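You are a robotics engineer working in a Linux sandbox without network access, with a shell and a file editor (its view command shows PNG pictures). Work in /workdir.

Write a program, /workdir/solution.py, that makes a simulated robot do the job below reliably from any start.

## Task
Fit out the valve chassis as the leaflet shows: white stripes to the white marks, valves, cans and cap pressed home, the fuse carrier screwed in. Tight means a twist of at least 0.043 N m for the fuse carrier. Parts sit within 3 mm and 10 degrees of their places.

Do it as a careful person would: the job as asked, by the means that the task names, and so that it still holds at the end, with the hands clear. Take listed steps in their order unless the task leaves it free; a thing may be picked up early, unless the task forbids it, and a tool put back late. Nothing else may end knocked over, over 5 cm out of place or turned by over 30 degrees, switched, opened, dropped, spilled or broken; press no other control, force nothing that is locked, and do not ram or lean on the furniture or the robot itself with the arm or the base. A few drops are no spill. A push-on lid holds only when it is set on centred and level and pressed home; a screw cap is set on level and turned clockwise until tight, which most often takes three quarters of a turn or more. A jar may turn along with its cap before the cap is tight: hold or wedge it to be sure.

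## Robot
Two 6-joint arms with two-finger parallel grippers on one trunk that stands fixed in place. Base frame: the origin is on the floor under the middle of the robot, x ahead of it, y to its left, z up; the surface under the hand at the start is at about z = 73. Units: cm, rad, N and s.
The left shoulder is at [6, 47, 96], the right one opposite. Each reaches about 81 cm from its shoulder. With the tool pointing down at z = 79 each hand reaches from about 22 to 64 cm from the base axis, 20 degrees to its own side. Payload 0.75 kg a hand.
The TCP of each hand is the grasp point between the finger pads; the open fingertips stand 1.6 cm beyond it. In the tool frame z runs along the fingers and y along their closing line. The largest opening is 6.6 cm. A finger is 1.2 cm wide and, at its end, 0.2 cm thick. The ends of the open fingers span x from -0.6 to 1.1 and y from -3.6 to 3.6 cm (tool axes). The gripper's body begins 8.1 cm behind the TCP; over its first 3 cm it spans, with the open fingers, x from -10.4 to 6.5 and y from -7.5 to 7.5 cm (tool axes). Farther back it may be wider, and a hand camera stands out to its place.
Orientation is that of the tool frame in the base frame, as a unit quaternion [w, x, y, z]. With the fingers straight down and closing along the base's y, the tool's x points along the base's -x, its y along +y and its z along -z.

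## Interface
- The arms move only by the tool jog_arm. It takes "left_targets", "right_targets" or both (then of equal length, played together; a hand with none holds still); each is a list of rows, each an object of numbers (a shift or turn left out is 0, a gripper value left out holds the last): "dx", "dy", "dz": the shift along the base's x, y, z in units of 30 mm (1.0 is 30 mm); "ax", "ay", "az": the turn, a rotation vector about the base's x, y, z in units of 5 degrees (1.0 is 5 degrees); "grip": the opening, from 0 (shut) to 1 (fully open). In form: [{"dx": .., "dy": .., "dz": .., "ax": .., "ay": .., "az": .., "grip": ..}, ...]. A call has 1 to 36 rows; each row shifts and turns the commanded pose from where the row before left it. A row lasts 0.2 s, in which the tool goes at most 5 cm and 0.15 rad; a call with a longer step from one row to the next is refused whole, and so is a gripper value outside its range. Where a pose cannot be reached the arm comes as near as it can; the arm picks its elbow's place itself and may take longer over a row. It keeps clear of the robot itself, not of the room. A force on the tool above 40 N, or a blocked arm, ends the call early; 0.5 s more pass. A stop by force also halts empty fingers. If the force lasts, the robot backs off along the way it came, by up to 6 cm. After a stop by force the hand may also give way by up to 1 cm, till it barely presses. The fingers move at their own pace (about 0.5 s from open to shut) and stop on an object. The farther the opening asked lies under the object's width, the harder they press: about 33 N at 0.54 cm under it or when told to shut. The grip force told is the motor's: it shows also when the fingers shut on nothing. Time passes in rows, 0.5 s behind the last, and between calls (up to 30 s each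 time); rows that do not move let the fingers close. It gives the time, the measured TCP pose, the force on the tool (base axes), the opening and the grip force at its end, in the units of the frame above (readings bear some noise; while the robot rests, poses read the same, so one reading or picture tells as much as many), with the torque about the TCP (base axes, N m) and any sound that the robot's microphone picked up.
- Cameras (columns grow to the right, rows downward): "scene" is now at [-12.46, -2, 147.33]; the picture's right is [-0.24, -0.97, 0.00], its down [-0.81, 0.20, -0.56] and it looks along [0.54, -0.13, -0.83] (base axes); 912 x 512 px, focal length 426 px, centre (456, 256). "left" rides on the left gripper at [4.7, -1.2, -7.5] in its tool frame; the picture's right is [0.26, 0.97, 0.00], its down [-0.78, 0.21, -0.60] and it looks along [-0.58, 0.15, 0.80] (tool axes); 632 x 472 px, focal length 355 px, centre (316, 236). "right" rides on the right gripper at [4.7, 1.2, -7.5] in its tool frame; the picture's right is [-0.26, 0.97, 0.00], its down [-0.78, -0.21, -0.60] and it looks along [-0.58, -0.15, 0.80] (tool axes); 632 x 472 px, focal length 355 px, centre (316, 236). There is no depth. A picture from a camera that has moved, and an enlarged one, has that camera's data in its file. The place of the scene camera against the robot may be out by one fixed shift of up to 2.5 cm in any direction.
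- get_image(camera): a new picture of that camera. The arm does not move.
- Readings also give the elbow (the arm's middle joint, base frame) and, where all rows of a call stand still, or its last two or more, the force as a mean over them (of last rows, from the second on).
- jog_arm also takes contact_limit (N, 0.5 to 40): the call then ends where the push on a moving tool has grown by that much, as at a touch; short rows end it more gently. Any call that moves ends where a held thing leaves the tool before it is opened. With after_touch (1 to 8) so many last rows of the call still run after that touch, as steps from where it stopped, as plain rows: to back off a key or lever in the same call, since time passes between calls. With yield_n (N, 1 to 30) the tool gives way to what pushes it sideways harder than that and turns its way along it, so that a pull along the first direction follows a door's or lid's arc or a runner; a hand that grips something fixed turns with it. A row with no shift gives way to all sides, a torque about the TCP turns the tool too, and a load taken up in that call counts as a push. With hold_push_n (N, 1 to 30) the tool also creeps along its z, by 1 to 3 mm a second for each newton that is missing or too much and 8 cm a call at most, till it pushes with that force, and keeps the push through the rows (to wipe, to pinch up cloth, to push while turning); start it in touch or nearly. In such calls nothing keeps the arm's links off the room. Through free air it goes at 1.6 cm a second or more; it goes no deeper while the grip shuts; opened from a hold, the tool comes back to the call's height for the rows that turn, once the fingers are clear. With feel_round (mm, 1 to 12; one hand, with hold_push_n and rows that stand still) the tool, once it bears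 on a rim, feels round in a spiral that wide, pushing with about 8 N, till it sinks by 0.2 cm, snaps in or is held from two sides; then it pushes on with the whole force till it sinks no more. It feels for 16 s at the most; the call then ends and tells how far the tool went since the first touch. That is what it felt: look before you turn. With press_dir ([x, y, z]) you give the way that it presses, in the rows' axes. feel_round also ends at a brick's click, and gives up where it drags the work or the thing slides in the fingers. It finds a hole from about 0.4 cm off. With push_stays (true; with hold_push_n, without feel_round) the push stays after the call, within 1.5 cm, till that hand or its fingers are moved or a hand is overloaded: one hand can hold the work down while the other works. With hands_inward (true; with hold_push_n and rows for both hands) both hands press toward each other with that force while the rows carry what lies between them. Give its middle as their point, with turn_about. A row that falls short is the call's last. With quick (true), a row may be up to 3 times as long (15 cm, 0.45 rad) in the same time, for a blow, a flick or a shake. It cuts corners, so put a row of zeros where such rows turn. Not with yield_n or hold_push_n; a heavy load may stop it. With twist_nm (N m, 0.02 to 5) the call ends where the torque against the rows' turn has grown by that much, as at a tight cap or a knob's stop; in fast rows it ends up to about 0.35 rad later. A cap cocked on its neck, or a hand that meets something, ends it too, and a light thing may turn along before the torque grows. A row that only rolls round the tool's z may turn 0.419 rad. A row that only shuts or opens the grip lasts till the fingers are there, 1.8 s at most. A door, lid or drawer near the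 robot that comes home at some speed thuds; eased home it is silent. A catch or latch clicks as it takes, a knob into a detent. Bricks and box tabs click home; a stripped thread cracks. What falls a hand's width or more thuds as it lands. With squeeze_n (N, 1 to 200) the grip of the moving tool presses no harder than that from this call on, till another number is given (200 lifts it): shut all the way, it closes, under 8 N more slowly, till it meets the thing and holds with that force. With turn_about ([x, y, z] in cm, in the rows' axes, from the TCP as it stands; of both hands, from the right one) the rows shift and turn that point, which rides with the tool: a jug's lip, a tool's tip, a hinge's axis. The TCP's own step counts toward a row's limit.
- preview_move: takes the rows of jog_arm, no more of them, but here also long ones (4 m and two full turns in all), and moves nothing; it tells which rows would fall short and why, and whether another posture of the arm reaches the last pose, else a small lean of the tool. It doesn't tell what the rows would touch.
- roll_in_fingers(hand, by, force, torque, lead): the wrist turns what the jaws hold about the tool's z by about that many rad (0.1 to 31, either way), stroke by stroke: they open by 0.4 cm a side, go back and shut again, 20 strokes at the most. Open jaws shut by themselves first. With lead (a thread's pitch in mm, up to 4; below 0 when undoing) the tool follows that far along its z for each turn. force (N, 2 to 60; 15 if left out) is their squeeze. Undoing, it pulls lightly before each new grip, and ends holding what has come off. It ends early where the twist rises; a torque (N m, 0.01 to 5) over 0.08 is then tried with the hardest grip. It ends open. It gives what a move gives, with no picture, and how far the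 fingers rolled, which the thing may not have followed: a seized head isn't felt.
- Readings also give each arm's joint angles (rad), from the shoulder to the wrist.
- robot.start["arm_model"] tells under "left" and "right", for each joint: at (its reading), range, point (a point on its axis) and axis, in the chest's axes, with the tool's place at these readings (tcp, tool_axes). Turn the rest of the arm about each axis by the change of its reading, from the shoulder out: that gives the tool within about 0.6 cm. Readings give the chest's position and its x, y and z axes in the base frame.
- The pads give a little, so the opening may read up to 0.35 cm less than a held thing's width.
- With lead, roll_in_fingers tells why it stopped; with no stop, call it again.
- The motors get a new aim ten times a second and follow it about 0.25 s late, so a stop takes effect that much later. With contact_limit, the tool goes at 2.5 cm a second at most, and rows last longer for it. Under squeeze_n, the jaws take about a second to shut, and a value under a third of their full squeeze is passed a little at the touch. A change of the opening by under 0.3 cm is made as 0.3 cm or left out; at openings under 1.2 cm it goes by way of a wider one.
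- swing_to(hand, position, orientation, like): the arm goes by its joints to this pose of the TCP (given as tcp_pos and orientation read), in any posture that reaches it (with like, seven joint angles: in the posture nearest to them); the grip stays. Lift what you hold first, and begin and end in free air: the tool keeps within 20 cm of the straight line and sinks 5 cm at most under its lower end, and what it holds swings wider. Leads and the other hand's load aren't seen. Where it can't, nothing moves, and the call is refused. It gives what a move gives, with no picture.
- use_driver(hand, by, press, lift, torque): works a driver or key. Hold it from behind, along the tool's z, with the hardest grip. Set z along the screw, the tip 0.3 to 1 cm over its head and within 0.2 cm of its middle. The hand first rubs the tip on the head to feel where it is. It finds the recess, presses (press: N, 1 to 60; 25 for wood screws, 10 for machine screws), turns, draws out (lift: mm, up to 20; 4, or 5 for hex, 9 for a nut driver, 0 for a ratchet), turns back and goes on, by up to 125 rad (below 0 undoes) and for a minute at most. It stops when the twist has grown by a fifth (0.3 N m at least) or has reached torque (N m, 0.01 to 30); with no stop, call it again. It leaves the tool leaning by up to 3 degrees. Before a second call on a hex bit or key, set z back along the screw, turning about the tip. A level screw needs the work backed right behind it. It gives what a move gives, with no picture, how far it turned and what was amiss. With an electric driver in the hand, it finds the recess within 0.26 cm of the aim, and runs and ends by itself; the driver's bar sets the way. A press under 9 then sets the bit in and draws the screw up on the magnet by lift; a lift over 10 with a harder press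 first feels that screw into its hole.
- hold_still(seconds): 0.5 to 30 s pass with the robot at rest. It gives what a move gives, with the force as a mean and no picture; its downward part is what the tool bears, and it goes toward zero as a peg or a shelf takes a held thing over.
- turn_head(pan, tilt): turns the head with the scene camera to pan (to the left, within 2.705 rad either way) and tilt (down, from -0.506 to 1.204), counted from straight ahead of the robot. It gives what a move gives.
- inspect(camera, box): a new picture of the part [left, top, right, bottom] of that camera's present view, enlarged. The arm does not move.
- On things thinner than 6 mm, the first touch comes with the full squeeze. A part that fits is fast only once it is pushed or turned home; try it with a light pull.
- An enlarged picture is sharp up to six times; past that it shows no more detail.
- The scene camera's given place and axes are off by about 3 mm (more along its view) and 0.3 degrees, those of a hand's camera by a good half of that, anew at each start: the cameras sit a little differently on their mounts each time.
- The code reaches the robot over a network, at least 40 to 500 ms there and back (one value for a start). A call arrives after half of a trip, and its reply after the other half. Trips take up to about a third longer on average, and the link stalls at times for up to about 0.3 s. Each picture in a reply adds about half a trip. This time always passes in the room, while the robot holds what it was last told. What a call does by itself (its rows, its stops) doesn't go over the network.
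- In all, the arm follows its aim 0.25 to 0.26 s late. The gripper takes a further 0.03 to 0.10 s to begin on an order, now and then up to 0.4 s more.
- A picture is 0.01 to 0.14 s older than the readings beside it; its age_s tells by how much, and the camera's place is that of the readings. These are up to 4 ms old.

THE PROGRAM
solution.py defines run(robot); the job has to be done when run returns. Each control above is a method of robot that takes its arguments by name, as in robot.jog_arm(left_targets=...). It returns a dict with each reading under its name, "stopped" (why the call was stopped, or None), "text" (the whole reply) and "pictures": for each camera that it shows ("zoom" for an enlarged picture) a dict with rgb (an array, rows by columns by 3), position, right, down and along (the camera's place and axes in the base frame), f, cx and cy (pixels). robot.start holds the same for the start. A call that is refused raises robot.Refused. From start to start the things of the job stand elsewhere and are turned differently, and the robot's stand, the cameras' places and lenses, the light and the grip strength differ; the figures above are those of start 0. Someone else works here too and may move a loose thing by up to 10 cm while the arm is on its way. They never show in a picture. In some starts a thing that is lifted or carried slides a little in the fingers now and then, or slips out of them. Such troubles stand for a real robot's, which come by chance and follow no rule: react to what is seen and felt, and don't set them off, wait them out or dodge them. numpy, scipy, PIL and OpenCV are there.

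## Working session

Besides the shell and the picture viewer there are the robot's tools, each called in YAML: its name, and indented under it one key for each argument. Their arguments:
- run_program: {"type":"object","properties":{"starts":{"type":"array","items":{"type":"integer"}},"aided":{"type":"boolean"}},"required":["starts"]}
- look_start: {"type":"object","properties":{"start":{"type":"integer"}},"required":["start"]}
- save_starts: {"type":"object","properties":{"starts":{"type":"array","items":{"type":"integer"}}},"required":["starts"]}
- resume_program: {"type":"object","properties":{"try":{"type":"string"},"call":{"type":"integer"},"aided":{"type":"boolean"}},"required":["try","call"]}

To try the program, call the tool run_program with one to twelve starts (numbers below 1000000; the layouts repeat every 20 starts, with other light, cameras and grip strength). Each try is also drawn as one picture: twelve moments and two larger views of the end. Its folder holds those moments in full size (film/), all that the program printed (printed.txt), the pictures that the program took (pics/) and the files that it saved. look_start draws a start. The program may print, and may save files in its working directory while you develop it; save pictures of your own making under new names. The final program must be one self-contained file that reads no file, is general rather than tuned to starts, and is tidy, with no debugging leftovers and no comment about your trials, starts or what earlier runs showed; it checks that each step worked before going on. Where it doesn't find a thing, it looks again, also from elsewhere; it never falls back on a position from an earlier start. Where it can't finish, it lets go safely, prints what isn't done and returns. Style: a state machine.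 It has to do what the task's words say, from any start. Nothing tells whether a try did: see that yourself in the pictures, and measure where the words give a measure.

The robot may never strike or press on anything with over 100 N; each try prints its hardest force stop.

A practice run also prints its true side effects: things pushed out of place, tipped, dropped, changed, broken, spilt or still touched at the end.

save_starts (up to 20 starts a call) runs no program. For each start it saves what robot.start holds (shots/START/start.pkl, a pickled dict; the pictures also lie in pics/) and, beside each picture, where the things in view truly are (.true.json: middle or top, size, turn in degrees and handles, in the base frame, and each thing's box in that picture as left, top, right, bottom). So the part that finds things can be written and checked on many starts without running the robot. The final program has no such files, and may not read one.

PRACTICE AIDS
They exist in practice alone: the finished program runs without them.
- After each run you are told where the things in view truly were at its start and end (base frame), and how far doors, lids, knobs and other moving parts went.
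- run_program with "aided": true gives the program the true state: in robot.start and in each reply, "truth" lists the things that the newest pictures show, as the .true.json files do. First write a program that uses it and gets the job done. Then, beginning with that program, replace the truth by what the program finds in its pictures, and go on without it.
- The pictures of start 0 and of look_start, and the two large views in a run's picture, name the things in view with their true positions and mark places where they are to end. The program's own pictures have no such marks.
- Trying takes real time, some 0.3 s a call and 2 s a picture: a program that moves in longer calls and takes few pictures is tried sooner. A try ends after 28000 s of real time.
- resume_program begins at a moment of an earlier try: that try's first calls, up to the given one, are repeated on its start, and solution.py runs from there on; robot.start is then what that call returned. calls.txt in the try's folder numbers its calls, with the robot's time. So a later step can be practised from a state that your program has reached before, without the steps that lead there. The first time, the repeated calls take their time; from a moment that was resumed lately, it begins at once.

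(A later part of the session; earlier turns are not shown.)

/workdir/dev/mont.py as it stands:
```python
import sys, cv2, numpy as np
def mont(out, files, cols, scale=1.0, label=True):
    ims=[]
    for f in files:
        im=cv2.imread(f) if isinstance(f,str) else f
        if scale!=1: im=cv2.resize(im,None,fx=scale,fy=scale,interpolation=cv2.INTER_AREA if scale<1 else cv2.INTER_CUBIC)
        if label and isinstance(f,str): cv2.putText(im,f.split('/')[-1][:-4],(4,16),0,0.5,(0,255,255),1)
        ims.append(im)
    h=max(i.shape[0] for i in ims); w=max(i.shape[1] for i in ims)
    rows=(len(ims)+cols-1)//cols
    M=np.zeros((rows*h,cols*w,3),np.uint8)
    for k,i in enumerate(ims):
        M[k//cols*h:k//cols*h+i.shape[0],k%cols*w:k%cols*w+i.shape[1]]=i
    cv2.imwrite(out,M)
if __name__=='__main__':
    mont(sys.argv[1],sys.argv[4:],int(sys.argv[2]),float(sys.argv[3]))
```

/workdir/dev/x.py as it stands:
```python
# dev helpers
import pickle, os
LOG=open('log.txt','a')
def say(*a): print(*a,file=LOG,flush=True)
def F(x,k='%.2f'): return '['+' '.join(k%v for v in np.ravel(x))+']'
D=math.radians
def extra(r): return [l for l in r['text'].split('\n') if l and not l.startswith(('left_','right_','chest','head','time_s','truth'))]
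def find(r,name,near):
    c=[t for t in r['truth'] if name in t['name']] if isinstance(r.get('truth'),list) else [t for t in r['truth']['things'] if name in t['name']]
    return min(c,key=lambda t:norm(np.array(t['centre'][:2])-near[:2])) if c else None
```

```bash
cd /workdir; cut -c1-210 runs/011_start0/log.txt | sed 's/\[ *-\?0\.0[0-9] -\?0\.0[0-9] -\?0\.0[0-9]\]/[~0]/g' | awk 'NR<=110'
```

```text
===== green
down   err [0.04 0.11 -0.06] [0.0 -0.0 0.1] F [0.1 0.3 -0.9] [~0] op 4.6 ([61.2, 24.1, 78.4], -43.0, 0) ["left joints allow a turn about the tool's z of: [4.189, -1.92]"]
down   err [-0.03 -0.13 -0.01] [-0.3 -0.1 -0.0] F [0.4 -0.8 -0.5] [~0] op 4.6 ([61.2, 24.1, 78.4], -43.0, 0) ["left joints allow a turn about the tool's z of: [4.189, -1.745]"]
down   err [~0] [0.1 0.0 -0.5] F [-0.3 -1.3 0.2] [~0] op 4.6 ([61.2, 24.1, 78.4], -43.0, 0) ["left joints allow a turn about the tool's z of: [4.189, -1.745]"]
grip   err [~0] [0.1 0.1 -0.4] F [-0.2 -0.3 0.0] [~0] op 2.68 ([61.2, 24.1, 78.4], -43.0, 0) ["left joints allow a turn about the tool's z of: [4.189, -1.745]"]
lift   err [-0.02 -0.07 -0.17] [0.2 0.0 -0.4] F [1.7 -1.5 -2.0] [~0] op 2.68 ([61.2, 24.0, 80.7], -43.0, 0) ["left joints allow a turn about the tool's z of: [4.189, -1.92]"]
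carry  err [-0.26 -0.05 -0.15] [0.2 0.3 -0.4] F [-0.2 -0.3 0.0] [~0] op 2.68 ([56.2, 0.7, 90.3], -90.0, 0) ["left joints allow a turn about the tool's z of: [2.967, -2.967]"]
hover  err [-0.14 0.05 -0.70] [0.6 0.6 -0.1] F [-0.5 1.2 0.0] [~0] op 2.68 ([56.3, 0.7, 82.8], -90.0, 1) ["left joints allow a turn about the tool's z of: [2.967, -2.967]"]
in hand [-0.12 0.13 0.11]
near   err [~0] [-0.1 -0.2 0.0] F [2.1 -2.3 1.0] [~0] op 2.68 ([56.6, 0.5, 82.6], -90.0, 0) ["left joints allow a turn about the tool's z of: [2.967, -2.967]"]
near   err [0.03 -0.08 0.22] [-0.2 -0.1 -0.1] F [0.6 -2.5 0.2] [~0] op 2.68 ([56.6, 0.4, 82.2], -90.0, 0) ["left joints allow a turn about the tool's z of: [2.967, -2.967]"]
step   err [-0.01 0.02 1.65] [0.2 -0.1 -0.2] F [-1.7 1.6 3.5] [0.11 0.12 0.01] op 2.68 ([56.5, 0.6, 82.0], -90.0, 0) ["left joints allow a turn about the tool's z of: [2.967, -2.967]"]
step   err [-0.06 0.09 1.25] [0.4 0.1 -0.2] F [0.3 -0.5 0.9] [~0] op 2.68 ([56.5, 0.6, 81.6], -90.0, 0) ["left joints allow a turn about the tool's z of: [2.967, -2.967]"]
step   err [-0.09 0.06 0.84] [-0.1 0.1 -0.2] F [0.4 0.0 0.3] [~0] op 2.68 ([56.5, 0.6, 81.2], -90.0, 0) ["left joints allow a turn about the tool's z of: [2.967, -2.967]"]
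step   err [-0.03 0.07 0.65] [0.1 0.0 -0.1] F [-3.0 3.0 0.7] [~0] op 2.68 ([56.5, 0.6, 81.0], -90.0, 0) ["left joints allow a turn about the tool's z of: [2.967, -2.967]"]
step   err [0.01 0.01 0.64] [0.0 0.0 0.3] F [-7.4 7.1 4.5] [0.17 0.24 -0.03] op 2.68 ([56.5, 0.6, 81.0], -89.0, 0) ["left joints allow a turn about the tool's z of: [2.967, -2.967]"]
push   err [0.03 0.01 0.61] [0.1 -0.0 0.3] F [-0.0 -0.6 11.0] [~0] op 2.68 ([56.6, 0.5, 81.0], -89.0, 1) ["left joints allow a turn about the tool's z of: [2.967, -2.967]"]
push   err [-0.00 0.01 0.62] [0.4 -0.3 -0.3] F [0.3 -0.1 14.7] [-0.12 -0.08 0.00] op 2.68 ([56.5, 0.5, 81.0], -90.0, 1) ["left joints allow a turn about the tool's z of: [2.967, -2.967]"]
push   err [-0.03 0.03 0.61] [0.7 -0.5 -0.2] F [1.2 -1.4 17.4] [-0.01 0.10 0.04] op 2.68 ([56.5, 0.6, 81.0], -90.0, 1) ["left joints allow a turn about the tool's z of: [2.967, -2.967]"]
push   err [-0.03 0.05 0.54] [0.7 -0.4 -0.0] F [3.1 -1.8 18.4] [-0.31 0.09 -0.18] op 2.68 ([56.5, 0.6, 80.9], -90.0, 1) ["left joints allow a turn about the tool's z of: [2.967, -2.967]", 'heard: snap']
push   err [-0.00 0.06 0.52] [0.7 -0.6 -0.0] F [0.4 -1.1 23.9] [-0.01 0.20 -0.01] op 2.68 ([56.5, 0.6, 80.9], -90.0, 1) ["left joints allow a turn about the tool's z of: [2.967, -2.967]"]
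push   err [-0.01 0.05 0.52] [0.7 -0.6 0.1] F [-0.2 0.0 26.5] [-0.18 -0.09 0.01] op 2.68 ([56.5, 0.6, 80.9], -90.0, 1) ["left joints allow a turn about the tool's z of: [2.967, -2.967]"]
push   err [-0.02 0.04 0.51] [0.9 -0.8 0.2] F [2.2 -2.4 28.4] [-0.26 0.08 -0.06] op 2.68 ([56.5, 0.6, 80.9], -90.0, 1) ["left joints allow a turn about the tool's z of: [2.967, -2.967]"]
push   err [-0.01 0.06 0.51] [1.0 -0.8 0.3] F [1.1 -0.9 30.6] [-0.15 0.11 0.00] op 2.68 ([56.5, 0.6, 80.9], -90.0, 0) ["left joints allow a turn about the tool's z of: [2.967, -2.967]"]
push   err [-0.00 0.06 0.51] [0.9 -0.8 0.4] F [-1.6 1.4 33.5] [-0.19 -0.04 0.00] op 2.68 ([56.5, 0.6, 80.9], -90.0, 0) ["left joints allow a turn about the tool's z of: [2.967, -2.967]"]
ease   err [-0.02 0.02 0.47] [1.5 -0.9 0.6] F [-9.2 8.4 9.1] [-0.05 0.29 -0.12] op 2.68 ([56.5, 0.6, 80.9], -90.0, 0) ["left joints allow a turn about the tool's z of: [2.967, -2.967]"]
open   err [-0.02 0.02 0.13] [1.5 -0.8 0.6] F [-2.5 2.3 2.8] [~0] op 3.98 ([56.5, 0.6, 80.9], -90.0, 0) ["left joints allow a turn about the tool's z of: [2.967, -2.967]"]
up     err [-0.04 0.11 4.88] [1.8 -0.7 0.7] F [-1.9 1.1 0.0] [~0] op 3.98 ([56.5, 0.6, 80.9], -90.0, 0) ["left joints allow a turn about the tool's z of: [2.967, -2.967]"]
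===== black
down   err [-0.14 -0.03 -0.14] [0.1 0.3 -0.1] F [-1.3 1.4 0.4] [~0] op 4.78 ([64.6, 18.2, 79.2], -103.0, 0) ["left joints allow a turn about the tool's z of: [2.443, -3.665]"]
down   err [~0] [-0.0 0.2 -0.1] F [-1.6 0.7 -1.0] [~0] op 4.78 ([64.6, 18.2, 79.2], -103.0, 0) ["left joints allow a turn about the tool's z of: [2.443, -3.665]"]
down   err [~0] [0.2 -0.4 -0.2] F [1.0 0.1 -0.7] [~0] op 4.78 ([64.6, 18.2, 79.2], -103.0, 0) ["left joints allow a turn about the tool's z of: [2.443, -3.665]"]
grip   err [~0] [-0.0 -0.2 0.1] F [-0.9 0.5 0.1] [~0] op 3.0 ([64.6, 18.2, 79.3], -103.0, 0) ["left joints allow a turn about the tool's z of: [2.443, -3.665]"]
lift   err [0.19 0.02 0.06] [0.2 -0.5 0.3] F [2.9 -1.6 -0.8] [~0] op 3.0 ([64.7, 18.3, 81.8], -103.0, 0) ["left joints allow a turn about the tool's z of: [2.443, -3.665]"]
carry  err [-0.11 -0.14 0.02] [-0.1 -0.0 -0.1] F [1.6 -1.2 -0.7] [~0] op 2.98 ([56.5, 6.8, 91.3], -87.0, 0) ["left joints allow a turn about the tool's z of: [3.142, -2.793]"]
hover  err [-0.14 0.03 -0.19] [0.1 0.3 0.3] F [0.9 -0.4 -0.7] [~0] op 2.98 ([56.4, 7.0, 84.1], -87.0, 1) ["left joints allow a turn about the tool's z of: [3.142, -2.793]"]
in hand [~0]
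near   err [~0] [0.2 0.0 -0.1] F [0.5 -0.3 -0.7] [~0] op 2.98 ([56.5, 6.9, 83.5], -87.0, 1) ["left joints allow a turn about the tool's z of: [3.142, -2.793]"]
near   err [0.02 -0.11 0.16] [-0.2 -0.2 0.1] F [-0.8 0.0 -1.3] [~0] op 2.98 ([56.6, 6.8, 83.1], -87.0, 0) ["left joints allow a turn about the tool's z of: [3.142, -2.793]"]
step   err [-0.06 -0.11 1.59] [0.1 -0.0 0.1] F [0.1 -0.8 1.0] [~0] op 2.98 ([56.5, 6.8, 82.9], -87.0, 1) ["left joints allow a turn about the tool's z of: [3.142, -2.793]"]
step   err [-0.06 -0.18 1.47] [0.1 -0.3 -0.3] F [0.3 -0.2 0.7] [~0] op 2.98 ([56.5, 6.7, 82.8], -87.0, 1) ["left joints allow a turn about the tool's z of: [3.142, -2.793]"]
step   err [-0.09 -0.18 1.33] [0.1 -0.3 -0.3] F [-0.0 -0.2 0.4] [~0] op 2.98 ([56.5, 6.7, 82.6], -87.0, 1) ["left joints allow a turn about the tool's z of: [3.142, -2.793]"]
step   err [-0.14 -0.17 0.99] [0.0 -0.0 -0.3] F [-0.7 0.6 0.5] [-0.04 -0.11 -0.01] op 2.98 ([56.4, 6.8, 82.3], -87.0, 1) ["left joints allow a turn about the tool's z of: [3.142, -2.793]"]
step   err [-0.10 -0.11 0.74] [0.0 -0.0 -0.3] F [-0.2 0.1 0.5] [~0] op 2.98 ([56.5, 6.8, 82.1], -87.0, 1) ["left joints allow a turn about the tool's z of: [3.142, -2.793]"]
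step   err [-0.03 -0.14 0.65] [-0.1 -0.2 -0.3] F [0.1 0.2 0.7] [~0] op 2.98 ([56.5, 6.8, 82.0], -87.0, 1) ["left joints allow a turn about the tool's z of: [3.142, -2.793]"]
step   err [-0.06 -0.13 0.54] [-0.1 -0.2 -0.3] F [0.1 0.3 1.6] [~0] op 2.98 ([56.5, 6.8, 81.9], -87.0, 1) ["left joints allow a turn about the tool's z of: [3.142, -2.793]"]
step   err [-0.03 -0.14 0.54] [-0.1 -0.2 -0.2] F [-1.4 0.9 3.1] [0.05 0.15 0.00] op 2.98 ([56.5, 6.8, 81.9], -87.0, 1) ["left joints allow a turn about the tool's z of: [3.142, -2.793]"]
step   err [-0.03 -0.16 0.55] [-0.1 -0.2 -0.2] F [-1.4 0.5 1.9] [0.07 0.11 -0.01] op 2.98 ([56.5, 6.7, 81.9], -87.0, 0) ["left joints allow a turn about the tool's z of: [3.142, -2.793]"]
step   err [-0.04 -0.13 0.55] [-0.1 -0.1 -0.0] F [-1.1 0.7 3.8] [~0] op 2.98 ([56.5, 6.8, 81.9], -87.0, 1) ["left joints allow a turn about the tool's z of: [3.142, -2.793]"]
step   err [-0.05 -0.14 0.55] [-0.2 0.0 0.1] F [-0.2 -0.1 4.0] [~0] op 2.98 ([56.5, 6.8, 81.9], -87.0, 0) ["left joints allow a turn about the tool's z of: [3.142, -2.793]"]
step   err [-0.02 -0.14 0.55] [-0.2 -0.1 -0.0] F [-2.0 1.2 4.0] [0.05 0.21 -0.02] op 2.98 ([56.5, 6.8, 81.9], -87.0, 0) ["left joints allow a turn about the tool's z of: [3.142, -2.793]"]
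push   err [-0.00 -0.12 0.54] [-0.4 0.0 0.1] F [-0.0 0.9 9.7] [~0] op 2.98 ([56.5, 6.8, 81.9], -87.0, 0) ["left joints allow a turn about the tool's z of: [3.142, -2.793]"]
push   err [-0.03 -0.14 0.53] [-0.0 -0.3 -0.0] F [0.8 -0.7 12.6] [-0.14 0.02 0.00] op 2.98 ([56.5, 6.8, 81.9], -87.0, 1) ["left joints allow a turn about the tool's z of: [3.142, -2.793]"]
push   err [-0.04 -0.09 0.51] [-0.2 -0.1 -0.0] F [2.0 -2.2 15.8] [~0] op 2.98 ([56.5, 6.8, 81.9], -87.0, 0) ["left joints allow a turn about the tool's z of: [3.142, -2.793]"]
push   err [-0.04 -0.09 0.50] [-0.2 -0.1 -0.0] F [0.4 0.3 18.8] [~0] op 2.98 ([56.5, 6.8, 81.9], -87.0, 0) ["left joints allow a turn about the tool's z of: [3.142, -2.793]"]
push   err [-0.08 -0.12 0.42] [0.2 -0.4 -0.2] F [3.7 -3.7 19.9] [-0.22 0.30 -0.13] op 2.99 ([56.5, 6.8, 81.8], -87.0, 1) ["left joints allow a turn about the tool's z of: [3.142, -2.793]", 'heard: snap']
push   err [-0.07 -0.14 0.42] [0.2 -0.6 -0.2] F [3.1 -1.9 22.6] [-0.25 0.26 -0.22] op 2.99 ([56.5, 6.8, 81.8], -87.0, 1) ["left joints allow a turn about the tool's z of: [3.142, -2.793]"]
push   err [-0.04 -0.11 0.41] [0.1 -0.5 -0.2] F [0.6 -0.3 24.4] [-0.11 0.08 -0.09] op 2.99 ([56.5, 6.8, 81.8], -87.0, 1) ["left joints allow a turn about the tool's z of: [3.142, -2.793]"]
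push   err [-0.05 -0.11 0.39] [0.3 -0.7 -0.1] F [1.9 -1.7 28.5] [-0.15 0.28 -0.10] op 2.99 ([56.5, 6.8, 81.8], -87.0, 1) ["left joints allow a turn about the tool's z of: [3.142, -2.793]"]
push   err [-0.02 -0.08 0.39] [0.0 -0.7 -0.0] F [0.0 -0.1 33.2] [-0.11 0.07 -0.06] op 2.99 ([56.5, 6.8, 81.8], -87.0, 0) ["left joints allow a turn about the tool's z of: [3.142, -2.793]"]
ease   err [-0.03 -0.16 0.39] [0.6 -0.8 0.1] F [-7.1 5.7 4.1] [-0.50 0.28 -0.23] op 3.0 ([56.5, 6.8, 81.8], -87.0, 0) ["left joints allow a turn about the tool's z of: [3.142, -2.793]"]
open   err [0.14 -0.08 0.39] [1.4 -1.7 -0.8] F [-3.2 2.8 1.4] [~0] op 4.2 ([56.5, 6.8, 81.8], -87.0, 0) ["left joints allow a turn about the tool's z of: [3.142, -2.793]"]
up     err [0.06 -0.18 5.51] [1.3 -1.8 -1.2] F [2.1 -1.0 -1.5] [~0] op 4.2 ([56.5, 6.8, 81.8], -87.0, 0) ["left joints allow a turn about the tool's z of: [3.142, -2.793]"]
===== cap
down   err [~0] [0.2 -0.0 -0.3] F [-0.5 -0.7 -1.0] [~0] op 3.4 ([61.3, 30.1, 73.8], 121.0, 0) ["left joints allow a turn about the tool's z of: [3.142, -2.967]"]
down   err [0.20 -0.14 0.14] [-0.1 -0.1 0.2] F [1.6 -0.6 0.0] [~0] op 3.4 ([61.3, 30.1, 73.8], 121.0, 0) ["left joints allow a turn about the tool's z of: [3.142, -2.967]"]
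down   err [0.36 -0.17 0.82] [-1.0 -0.9 1.1] F [-2.0 0.7 5.9] [-0.40 0.32 -0.16] op 3.4 ([61.3, 30.1, 73.8], 121.0, 0) ["left joints allow a turn about the tool's z of: [3.142, -2.967]"]
grip   err [0.42 -0.13 0.87] [-0.8 -1.0 1.3] F [-1.8 0.5 5.9] [-0.41 0.36 -0.06] op 1.64 ([61.4, 30.1, 73.9], 121.0, 1) ["left joints allow a turn about the tool's z of: [3.142, -2.967]"]
lift   err [0.44 -0.22 0.76] [-0.9 -0.9 1.1] F [0.6 0.8 -1.3] [~0] op 1.64 ([61.4, 30.0, 76.3], 121.0, 0) ["left joints allow a turn about the tool's z of: [3.142, -2.967]"]
carry  err [-0.23 -0.12 -0.10] [-0.1 0.2 -0.5] F [-1.6 0.1 0.3] [~0] op 1.64 ([56.0, 7.1, 88.7], 98.0, 1) ["left joints allow a turn about the tool's z of: [2.967, -2.967]"]
hover  err [0.04 -0.21 0.06] [-0.2 -0.4 -0.6] F [3.3 -2.2 0.1] [~0] op 1.64 ([56.3, 7.0, 88.5], 98.0, 1) ["left joints allow a turn about the tool's z of: [3.142, -2.967]"]
in hand [-0.30 0.34 -0.61]
near   err [-0.00 0.11 -0.09] [0.4 -0.1 -0.1] F [-1.3 0.7 -0.7] [~0] op 1.64 ([56.5, 7.0, 88.1], 99.0, 2) ["left joints allow a turn about the tool's z of: [3.142, -2.967]"]
near   err [~0] [0.1 -0.1 -0.0] F [1.1 -0.6 -0.9] [~0] op 1.64 ([56.5, 6.8, 87.7], 99.0, 2) ["left joints allow a turn about the tool's z of: [3.142, -2.967]"]
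step   err [-0.04 -0.07 1.16] [-0.3 0.1 0.5] F [-0.9 0.6 1.0] [~0] op 1.64 ([56.5, 6.8, 87.3], 99.0, 1) ["left joints allow a turn about the tool's z of: [3.142, -2.967]"]
step   err [-0.04 -0.08 1.02] [-0.2 0.2 0.0] F [0.2 0.4 1.4] [~0] op 1.64 ([56.5, 6.8, 87.2], 99.0, 1) ["left joints allow a turn about the tool's z of: [3.142, -2.967]"]
step   err [0.01 -0.11 0.99] [-0.2 -0.2 -0.2] F [0.1 0.3 2.7] [~0] op 1.64 ([56.5, 6.8, 87.2], 99.0, 1) ["left joints allow a turn about the tool's z of: [2.967, -2.967]"]
step   err [0.01 -0.10 0.98] [0.0 -0.3 -0.6] F [0.1 0.3 3.6] [~0] op 1.64 ([56.5, 6.8, 87.2], 98.0, 1) ["left joints allow a turn about the tool's z of: [2.967, -2.967]"]
step   err [0.04 -0.09 0.97] [-0.2 -0.2 -0.1] F [-0.3 0.7 4.8] [0.03 0.12 0.01] op 1.64 ([56.5, 6.8, 87.2], 99.0, 1) ["left joints allow a turn about the tool's z of: [3.142, -2.967]"]
push   err [0.02 -0.10 0.89] [-0.1 -0.2 -0.2] F [-2.7 1.9 9.8] [-0.11 -0.02 0.03] op 1.64 ([56.5, 6.8, 87.1], 99.0, 1) ["left joints allow a turn about the tool's z of: [3.142, -2.967]", 'heard: snap']
push   err [0.01 -0.07 0.87] [-0.1 -0.1 0.0] F [1.5 -1.4 13.8] [-0.16 -0.08 -0.06] op 1.64 ([56.5, 6.8, 87.1], 99.0, 1) ["left joints allow a turn about the tool's z of: [3.142, -2.967]"]
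push   err [0.01 -0.06 0.89] [0.0 -0.2 -0.0] F [2.7 -2.3 13.7] [~0] op 1.64 ([56.5, 6.8, 87.1], 99.0, 1) ["left joints allow a turn about the tool's z of: [3.142, -2.967]"]
push   err [0.01 -0.06 0.86] [0.2 -0.5 0.0] F [0.5 -0.5 16.8] [0.02 0.27 -0.07] op 1.63 ([56.5, 6.8, 87.1], 99.0, 0) ["left joints allow a turn about the tool's z of: [3.142, -2.967]"]
ease   err [-0.03 -0.11 0.88] [0.7 -0.8 -0.3] F [-4.6 3.4 3.1] [-0.23 0.21 -0.13] op 1.63 ([56.5, 6.8, 87.1], 99.0, 1) ["left joints allow a turn about the tool's z of: [3.142, -2.967]"]
open   err [0.11 -0.05 0.89] [0.6 -1.1 -0.2] F [-1.1 0.8 1.2] [~0] op 2.83 ([56.5, 6.8, 87.1], 99.0, 0) ["left joints allow a turn about the tool's z of: [3.142, -2.967]"]
up     err [0.12 -0.07 2.44] [0.6 -1.2 -0.3] F [3.4 -2.7 0.2] [~0] op 2.83 ([56.5, 6.8, 87.1], 99.0, 0) ["left joints allow a turn about the tool's z of: [3.142, -2.967]"]
===== red
down   err [~0] [0.2 -0.1 0.1] F [-0.2 0.3 -0.8] [~0] op 4.53 ([51.6, 17.7, 77.6], -63.0, 0) ["left joints allow a turn about the tool's z of: [3.665, -2.269]"]
down   err [~0] [-0.1 0.1 0.1] F [-1.0 0.6 -0.5] [~0] op 4.53 ([51.6, 17.7, 77.6], -63.0, 0) ["left joints allow a turn about the tool's z of: [3.665, -2.269]"]
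down   err [0.00 0.02 0.14] [0.2 -0.1 0.0] F [-1.0 0.4 0.7] [~0] op 4.53 ([51.6, 17.7, 77.6], -63.0, 0) ["left joints allow a turn about the tool's z of: [3.84, -2.269]"]
grip   err [0.09 -0.08 0.23] [0.0 -0.4 0.1] F [-0.1 0.5 0.1] [~0] op 2.44 ([51.7, 17.6, 77.7], -63.0, 0) ["left joints allow a turn about the tool's z of: [3.84, -2.269]"]
lift   err [0.29 -0.23 0.42] [0.0 -0.7 -0.3] F [1.4 -1.5 -0.7] [~0] op 2.44 ([52.0, 17.5, 80.4], -63.0, 1) ["left joints allow a turn about the tool's z of: [3.665, -2.269]"]
carry  err [-0.16 -0.25 0.01] [-0.2 -0.2 -0.3] F [1.3 -2.5 0.3] [~0] op 2.44 ([48.1, 0.5, 89.6], -90.0, 0) ["left joints allow a turn about the tool's z of: [3.142, -2.793]"]
hover  err [-0.27 -0.01 -0.29] [0.1 0.3 -0.2] F [-0.4 1.6 -0.2] [~0] op 2.44 ([48.0, 0.7, 82.3], -90.0, 0) ["left joints allow a turn about the tool's z of: [3.142, -2.793]"]
in hand [~0]
near   err [0.05 -0.22 0.13] [-0.4 -0.0 -0.0] F [-0.1 -0.4 0.0] [~0] op 2.44 ([48.3, 0.3, 81.9], -90.0, 1) ["left joints allow a turn about the tool's z of: [3.142, -2.793]"]
near   err [-0.00 -0.17 0.23] [-0.6 -0.1 0.3] F [0.0 0.9 1.9] [~0] op 2.44 ([48.3, 0.4, 81.5], -90.0, 1) ["left joints allow a turn about the tool's z of: [3.142, -2.793]"]
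step   err [0.02 0.09 1.68] [-0.2 0.4 0.7] F [-1.3 1.9 1.0] [~0] op 2.44 ([48.2, 0.6, 81.2], -89.0, 1) ["left joints allow a turn about the tool's z of: [3.142, -2.793]"]
step   err [0.07 0.05 1.43] [-0.2 0.2 0.4] F [0.0 0.5 0.6] [~0] op 2.44 ([48.3, 0.6, 81.0], -90.0, 1) ["left joints allow a turn about the tool's z of: [3.142, -2.793]"]
step   err [0.08 0.06 1.23] [-0.2 0.2 0.3] F [0.1 0.2 0.7] [~0] op 2.44 ([48.3, 0.6, 80.8], -90.0, 1) ["left joints allow a turn about the tool's z of: [3.142, -2.793]"]
step   err [0.07 0.07 1.08] [-0.2 0.2 0.3] F [0.1 0.2 0.6] [~0] op 2.44 ([48.3, 0.6, 80.6], -90.0, 1) ["left joints allow a turn about the tool's z of: [3.142, -2.793]"]
step   err [0.06 0.06 0.98] [-0.2 0.2 0.4] F [0.1 -0.2 0.5] [~0] op 2.44 ([48.3, 0.6, 80.5], -90.0, 1) ["left joints allow a turn about the tool's z of: [3.142, -2.793]"]
step   err [0.09 0.05 0.82] [-0.2 -0.1 0.1] F [0.3 -0.3 0.8] [~0] op 2.44 ([48.3, 0.6, 80.4], -90.0, 1) ["left joints allow a turn about the tool's z of: [3.142, -2.793]"]
step   err [0.07 0.07 0.79] [-0.2 -0.1 -0.0] F [-0.6 0.6 0.0] [~0] op 2.44 ([48.3, 0.6, 80.4], -90.0, 1) ["left joints allow a turn about the tool's z of: [3.142, -2.793]"]
step   err [0.02 0.08 0.76] [-0.1 0.1 -0.0] F [-1.1 1.9 0.5] [~0] op 2.44 ([48.3, 0.6, 80.3], -90.0, 1) ["left joints allow a turn about the tool's z of: [3.142, -2.793]"]
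step   err [0.06 0.06 0.65] [0.1 0.2 -0.0] F [-2.4 3.5 1.3] [~0] op 2.44 ([48.3, 0.6, 80.2], -90.0, 0) ["left joints allow a turn about the tool's z of: [3.142, -2.793]"]
step   err [0.12 0.04 0.65] [-0.1 0.1 0.0] F [-1.1 1.3 3.6] [0.16 0.11 0.01] op 2.44 ([48.3, 0.6, 80.2], -90.0, 1) ["left joints allow a turn about the tool's z of: [3.142, -2.793]"]
step   err [0.14 -0.01 0.61] [-0.3 -0.2 -0.6] F [-3.6 4.3 10.6] [0.33 0.21 0.02] op 2.43 ([48.4, 0.6, 80.2], -91.0, 1) ["left joints allow a turn about the tool's z of: [3.142, -2.793]"]
push   err [0.12 0.01 0.63] [-0.1 -0.5 -0.7] F [1.1 -1.7 12.0] [~0] op 2.43 ([48.3, 0.6, 80.2], -91.0, 1) ["left joints allow a turn about the tool's z of: [3.142, -2.793]"]
push   err [0.11 0.04 0.61] [0.0 -0.7 -0.7] F [0.3 -0.1 14.4] [-0.16 -0.04 0.03] op 2.43 ([48.3, 0.6, 80.2], -91.0, 0) ["left joints allow a turn about the tool's z of: [3.142, -2.793]"]
```

```bash
cd /workdir; sed -i "s/'time_s','truth'/'time_s','truth','left joints','right joints'/" dev/x.py; sed -e 's/\["\(left\|right\) joints allow[^"]*"//' -e 's/\[ *-\?0\.0[0-9] -\?0\.0[0-9] -\?0\.0[0-9]\]/[~0]/g' runs/011_start0/log.txt | awk 'NR>110' | awk 'NR<14 || NR>30 || NR%3==0'; ls runs/011_start0/pics | grep png | tr '\n' ' '
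```

```text
push   err [0.08 0.06 0.62] [0.1 -0.6 -0.6] F [0.7 -0.8 17.1] [-0.09 -0.11 0.00] op 2.43 ([48.3, 0.6, 80.2], -91.0, 0) ]
push   err [0.04 0.03 0.62] [0.3 -0.9 -0.8] F [0.7 -1.7 19.0] [-0.13 0.02 0.02] op 2.43 ([48.3, 0.6, 80.2], -91.0, 1) ]
push   err [0.08 0.03 0.50] [0.2 -1.0 -0.7] F [0.9 -0.8 21.8] [-0.10 -0.11 0.03] op 2.43 ([48.3, 0.6, 80.1], -91.0, 0) , 'heard: snap']
push   err [0.07 0.03 0.49] [0.4 -1.3 -0.7] F [1.7 -2.7 23.2] [-0.16 0.12 -0.06] op 2.43 ([48.3, 0.6, 80.1], -91.0, 0) ]
push   err [0.08 0.05 0.48] [0.5 -1.4 -0.6] F [0.5 0.7 28.8] [0.07 0.19 0.02] op 2.43 ([48.3, 0.6, 80.1], -91.0, 0) ]
push   err [0.06 0.06 0.50] [0.6 -1.6 -0.6] F [0.3 -1.0 33.8] [-0.32 -0.05 0.04] op 2.43 ([48.3, 0.6, 80.1], -91.0, 0) ]
ease   err [0.01 0.01 0.48] [1.0 -1.9 -0.4] F [-5.9 5.1 2.3] [-0.41 0.29 -0.16] op 2.44 ([48.3, 0.6, 80.1], -91.0, 0) ]
open   err [0.64 0.30 0.66] [1.0 -2.7 -0.6] F [-1.9 2.0 0.7] [~0] op 3.94 ([48.3, 0.6, 80.1], -91.0, 0) ]
up     err [0.54 0.60 5.21] [1.6 -2.5 -1.1] F [-1.1 0.7 -1.2] [~0] op 3.94 ([48.3, 0.6, 80.1], -91.0, 0) ]
===== can
down   err [~0] [0.1 -0.1 -0.0] F [0.8 0.4 0.2] [~0] op 5.0 ([48.4, -27.1, 77.7], 57.0, 0) ]
down   err [~0] [-0.0 -0.1 0.0] F [-0.5 0.7 -1.1] [~0] op 5.0 ([48.4, -27.1, 77.7], 57.0, 0) ]
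down   err [-0.07 0.05 -0.10] [0.1 0.1 0.2] F [-0.4 0.3 -0.6] [-0.01 -0.12 -0.02] op 5.0 ([48.4, -27.1, 77.7], 57.0, 0) ]
lift   err [0.18 0.13 0.27] [0.3 -0.3 -0.3] F [0.6 -0.5 -0.4] [~0] op 3.32 ([48.6, -27.0, 80.6], 57.0, 1) ]
in hand [~0]
step   err [-0.09 0.08 7.08] [0.1 0.1 -0.1] F [0.3 0.7 1.2] [~0] op 3.32 ([48.2, 0.7, 87.0], 80.0, 0) ]
step   err [-0.07 0.09 6.81] [0.1 0.1 -0.1] F [-0.3 0.0 0.7] [~0] op 3.32 ([48.2, 0.7, 86.7], 80.0, 0) ]
step   err [-0.16 0.13 6.58] [0.1 0.2 0.1] F [-0.1 -0.4 0.3] [~0] op 3.32 ([48.1, 0.7, 86.5], 80.0, 1) ]
step   err [-0.12 0.05 6.12] [-0.1 0.4 -0.2] F [-2.6 -2.4 0.3] [~0] op 3.32 ([48.2, 0.6, 86.0], 80.0, 1) ]
step   err [-0.07 0.09 6.10] [0.1 0.2 -0.3] F [-0.3 -0.2 0.6] [-0.10 0.02 0.04] op 3.32 ([48.2, 0.7, 86.0], 80.0, 1) ]
step   err [0.00 0.22 5.86] [0.7 -0.0 -0.1] F [0.3 0.3 1.0] [~0] op 3.32 ([48.3, 0.9, 85.8], 80.0, 1) ]
step   err [-0.05 0.08 5.38] [0.1 -0.4 0.5] F [0.2 -0.0 0.7] [~0] op 3.32 ([48.3, 0.7, 85.3], 80.0, 0) ]
step   err [-0.09 -0.02 4.76] [-0.2 -0.1 0.5] F [-0.4 -0.1 0.5] [~0] op 3.32 ([48.2, 0.6, 84.7], 80.0, 0) ]
step   err [-0.04 0.05 4.17] [-0.1 -0.2 0.5] F [-0.2 0.2 0.7] [~0] op 3.32 ([48.3, 0.7, 84.1], 81.0, 0) ]
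step   err [-0.00 0.10 3.66] [-0.1 -0.2 0.6] F [0.2 0.1 0.7] [~0] op 3.32 ([48.3, 0.7, 83.6], 81.0, 0) ]
step   err [0.02 0.13 3.23] [-0.1 -0.2 0.6] F [0.1 0.5 0.9] [~0] op 3.32 ([48.4, 0.7, 83.1], 81.0, 0) ]
step   err [0.07 0.10 2.85] [0.0 -0.4 0.3] F [-0.2 0.2 0.7] [~0] op 3.32 ([48.4, 0.7, 82.7], 80.0, 0) ]
step   err [-0.04 0.13 2.33] [0.2 -0.0 0.3] F [0.1 -0.1 1.2] [~0] op 3.32 ([48.3, 0.7, 82.3], 80.0, 1) ]
step   err [0.01 0.01 2.10] [-0.0 -0.0 -0.2] F [0.3 0.1 1.0] [~0] op 3.32 ([48.4, 0.6, 82.0], 80.0, 1) ]
step   err [-0.03 -0.05 1.85] [-0.0 0.0 -0.2] F [0.4 0.3 1.2] [~0] op 3.32 ([48.3, 0.5, 81.7], 80.0, 1) ]
step   err [0.01 0.08 1.74] [0.1 0.0 -0.1] F [-1.6 -2.0 0.7] [-0.13 0.11 0.00] op 3.32 ([48.4, 0.7, 81.6], 80.0, 1) ]
step   err [-0.02 0.07 1.59] [0.2 -0.0 0.0] F [0.1 0.1 0.8] [~0] op 3.32 ([48.3, 0.7, 81.5], 80.0, 1) ]
step   err [-0.03 0.01 1.47] [0.0 0.0 0.0] F [-1.1 -1.1 0.5] [~0] op 3.32 ([48.3, 0.6, 81.4], 80.0, 1) ]
step   err [-0.05 0.00 1.34] [-0.1 0.1 0.1] F [-1.1 -1.5 0.7] [~0] op 3.32 ([48.3, 0.6, 81.2], 80.0, 1) ]
step   err [-0.05 0.01 1.28] [-0.1 0.1 0.1] F [-0.3 -0.2 0.8] [~0] op 3.32 ([48.3, 0.6, 81.2], 80.0, 1) ]
step   err [-0.04 -0.01 1.24] [-0.1 0.1 0.0] F [-0.1 -0.2 1.2] [~0] op 3.32 ([48.3, 0.6, 81.1], 80.0, 1) ]
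step   err [-0.04 -0.01 1.19] [-0.1 0.1 0.0] F [0.0 -0.5 0.8] [~0] op 3.32 ([48.3, 0.6, 81.1], 80.0, 1) ]
step   err [-0.05 0.01 1.14] [-0.1 0.1 0.1] F [-0.3 -0.1 1.1] [~0] op 3.32 ([48.3, 0.6, 81.0], 80.0, 1) ]
step   err [-0.05 0.00 1.06] [-0.1 0.1 0.1] F [-0.4 -0.4 1.1] [~0] op 3.32 ([48.3, 0.6, 81.0], 80.0, 1) ]
step   err [-0.05 0.00 1.02] [-0.1 0.1 0.1] F [-0.4 -0.5 1.0] [~0] op 3.32 ([48.3, 0.6, 80.9], 80.0, 1) ]
step   err [-0.05 0.00 0.92] [-0.1 0.1 -0.0] F [-0.4 -0.4 0.6] [~0] op 3.32 ([48.3, 0.6, 80.8], 80.0, 1) ]
step   err [-0.05 0.02 0.83] [-0.1 0.1 -0.0] F [-0.1 -0.2 0.7] [~0] op 3.32 ([48.3, 0.6, 80.7], 80.0, 1) ]
step   err [-0.04 0.03 0.68] [-0.1 0.1 -0.0] F [-0.3 -0.5 0.9] [~0] op 3.32 ([48.3, 0.6, 80.6], 80.0, 1) ]
step   err [0.01 0.01 0.56] [0.0 0.2 -0.5] F [-0.0 -0.2 1.1] [~0] op 3.32 ([48.4, 0.6, 80.5], 79.0, 1) ]
step   err [0.02 0.06 0.50] [0.0 -0.1 -0.2] F [-2.1 -1.5 2.5] [-0.10 0.12 -0.01] op 3.32 ([48.4, 0.6, 80.4], 80.0, 1) ]
step   err [0.01 0.09 0.50] [-0.0 -0.1 -0.1] F [-3.6 -4.2 4.2] [-0.11 0.11 -0.02] op 3.32 ([48.4, 0.6, 80.4], 80.0, 1) ]
push   err [0.02 0.10 0.48] [0.1 -0.2 0.3] F [-0.8 -0.6 12.4] [-0.13 0.08 0.02] op 3.32 ([48.4, 0.7, 80.4], 80.0, 1) ]
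push   err [-0.02 0.09 0.50] [0.2 -0.3 0.0] F [0.2 0.7 14.2] [0.12 -0.11 0.00] op 3.32 ([48.4, 0.6, 80.4], 80.0, 1) ]
push   err [-0.05 0.04 0.49] [0.3 -0.0 0.1] F [0.1 -0.6 17.5] [~0] op 3.32 ([48.3, 0.6, 80.4], 80.0, 0) ]
push   err [-0.07 0.06 0.46] [0.3 0.0 0.1] F [-0.4 -0.3 21.4] [0.03 -0.11 0.02] op 3.32 ([48.3, 0.6, 80.4], 80.0, 0) ]
push   err [-0.17 -0.05 0.18] [0.1 0.1 0.5] F [1.5 1.1 22.2] [0.01 -0.10 -0.02] op 3.32 ([48.2, 0.5, 80.4], 81.0, 2) ]
push   err [-0.23 -0.12 0.13] [-0.1 0.3 0.5] F [2.5 3.3 22.3] [~0] op 3.32 ([48.2, 0.5, 80.3], 82.0, 3) ]
push   err [-0.27 -0.16 -0.11] [-0.0 0.7 -0.1] F [2.5 2.4 22.7] [~0] op 3.32 ([48.2, 0.5, 80.4], 82.0, 3) ]
push   err [-0.29 -0.19 -0.37] [-0.1 0.7 0.2] F [2.4 2.1 22.8] [~0] op 3.31 ([48.2, 0.5, 80.3], 84.0, 3) ]
push   err [-0.31 -0.28 -0.83] [-0.1 1.2 0.1] F [3.5 4.2 21.4] [~0] op 3.28 ([48.2, 0.5, 80.4], 88.0, 3) ]
push   err [-0.30 -0.29 -0.85] [-0.1 1.1 0.2] F [1.5 0.7 23.7] [~0] op 3.27 ([48.2, 0.5, 80.3], 88.0, 3) ]
push   err [-0.28 -0.21 -0.95] [0.5 1.4 -0.1] F [1.6 2.4 24.9] [~0] op 3.27 ([48.3, 0.6, 80.3], 89.0, 1) , 'heard: snap']
ease   err [-0.21 -0.16 -0.96] [0.6 1.9 -0.3] F [-5.7 -6.4 8.4] [-0.14 -0.24 -0.07] op 3.27 ([48.3, 0.6, 80.3], 88.0, 0) ]
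open   err [-0.37 -0.13 -1.38] [1.0 2.7 -0.9] F [-1.3 -1.4 2.6] [~0] op 4.37 ([48.3, 0.6, 80.3], 88.0, 0) ]
up     err [-0.36 -0.19 3.17] [0.8 2.7 -0.8] F [0.7 0.8 -0.3] [~0] op 4.37 ([48.3, 0.6, 80.3], 88.0, 0) ]
000_left.png 000_right.png 000_scene.png 006_left.png 011_left.png 014_left.png 018_left.png 021_left.png 024_left.png 043_left.png 048_left.png 053_left.png 058_left.png 061_left.png 065_left.png 068_left.png 071_left.png 099_left.png 103_left.png 108_left.png 113_left.png 116_left.png 120_left.png 122_left.png 126_left.png 137_left.png 142_left.png 146_left.png 151_left.png 154_left.png 158_left.png 160_left.png 164_left.png 186_left.png 190_left.png 196_right.png 201_right.png 204_right.png 207_right.png 209_right.png 213_right.png 266_right.png 270_right.png 
```

```bash
cd /workdir; P=runs/011_start0/pics; python3 dev/mont.py view/a.png 4 0.78 $P/006_left.png $P/011_left.png $P/021_left.png $P/043_left.png $P/053_left.png $P/061_left.png $P/068_left.png $P/103_left.png $P/108_left.png $P/113_left.png $P/122_left.png $P/137_left.png $P/160_left.png $P/209_right.png $P/266_right.png $P/270_right.png
```

```text
(no output)
```

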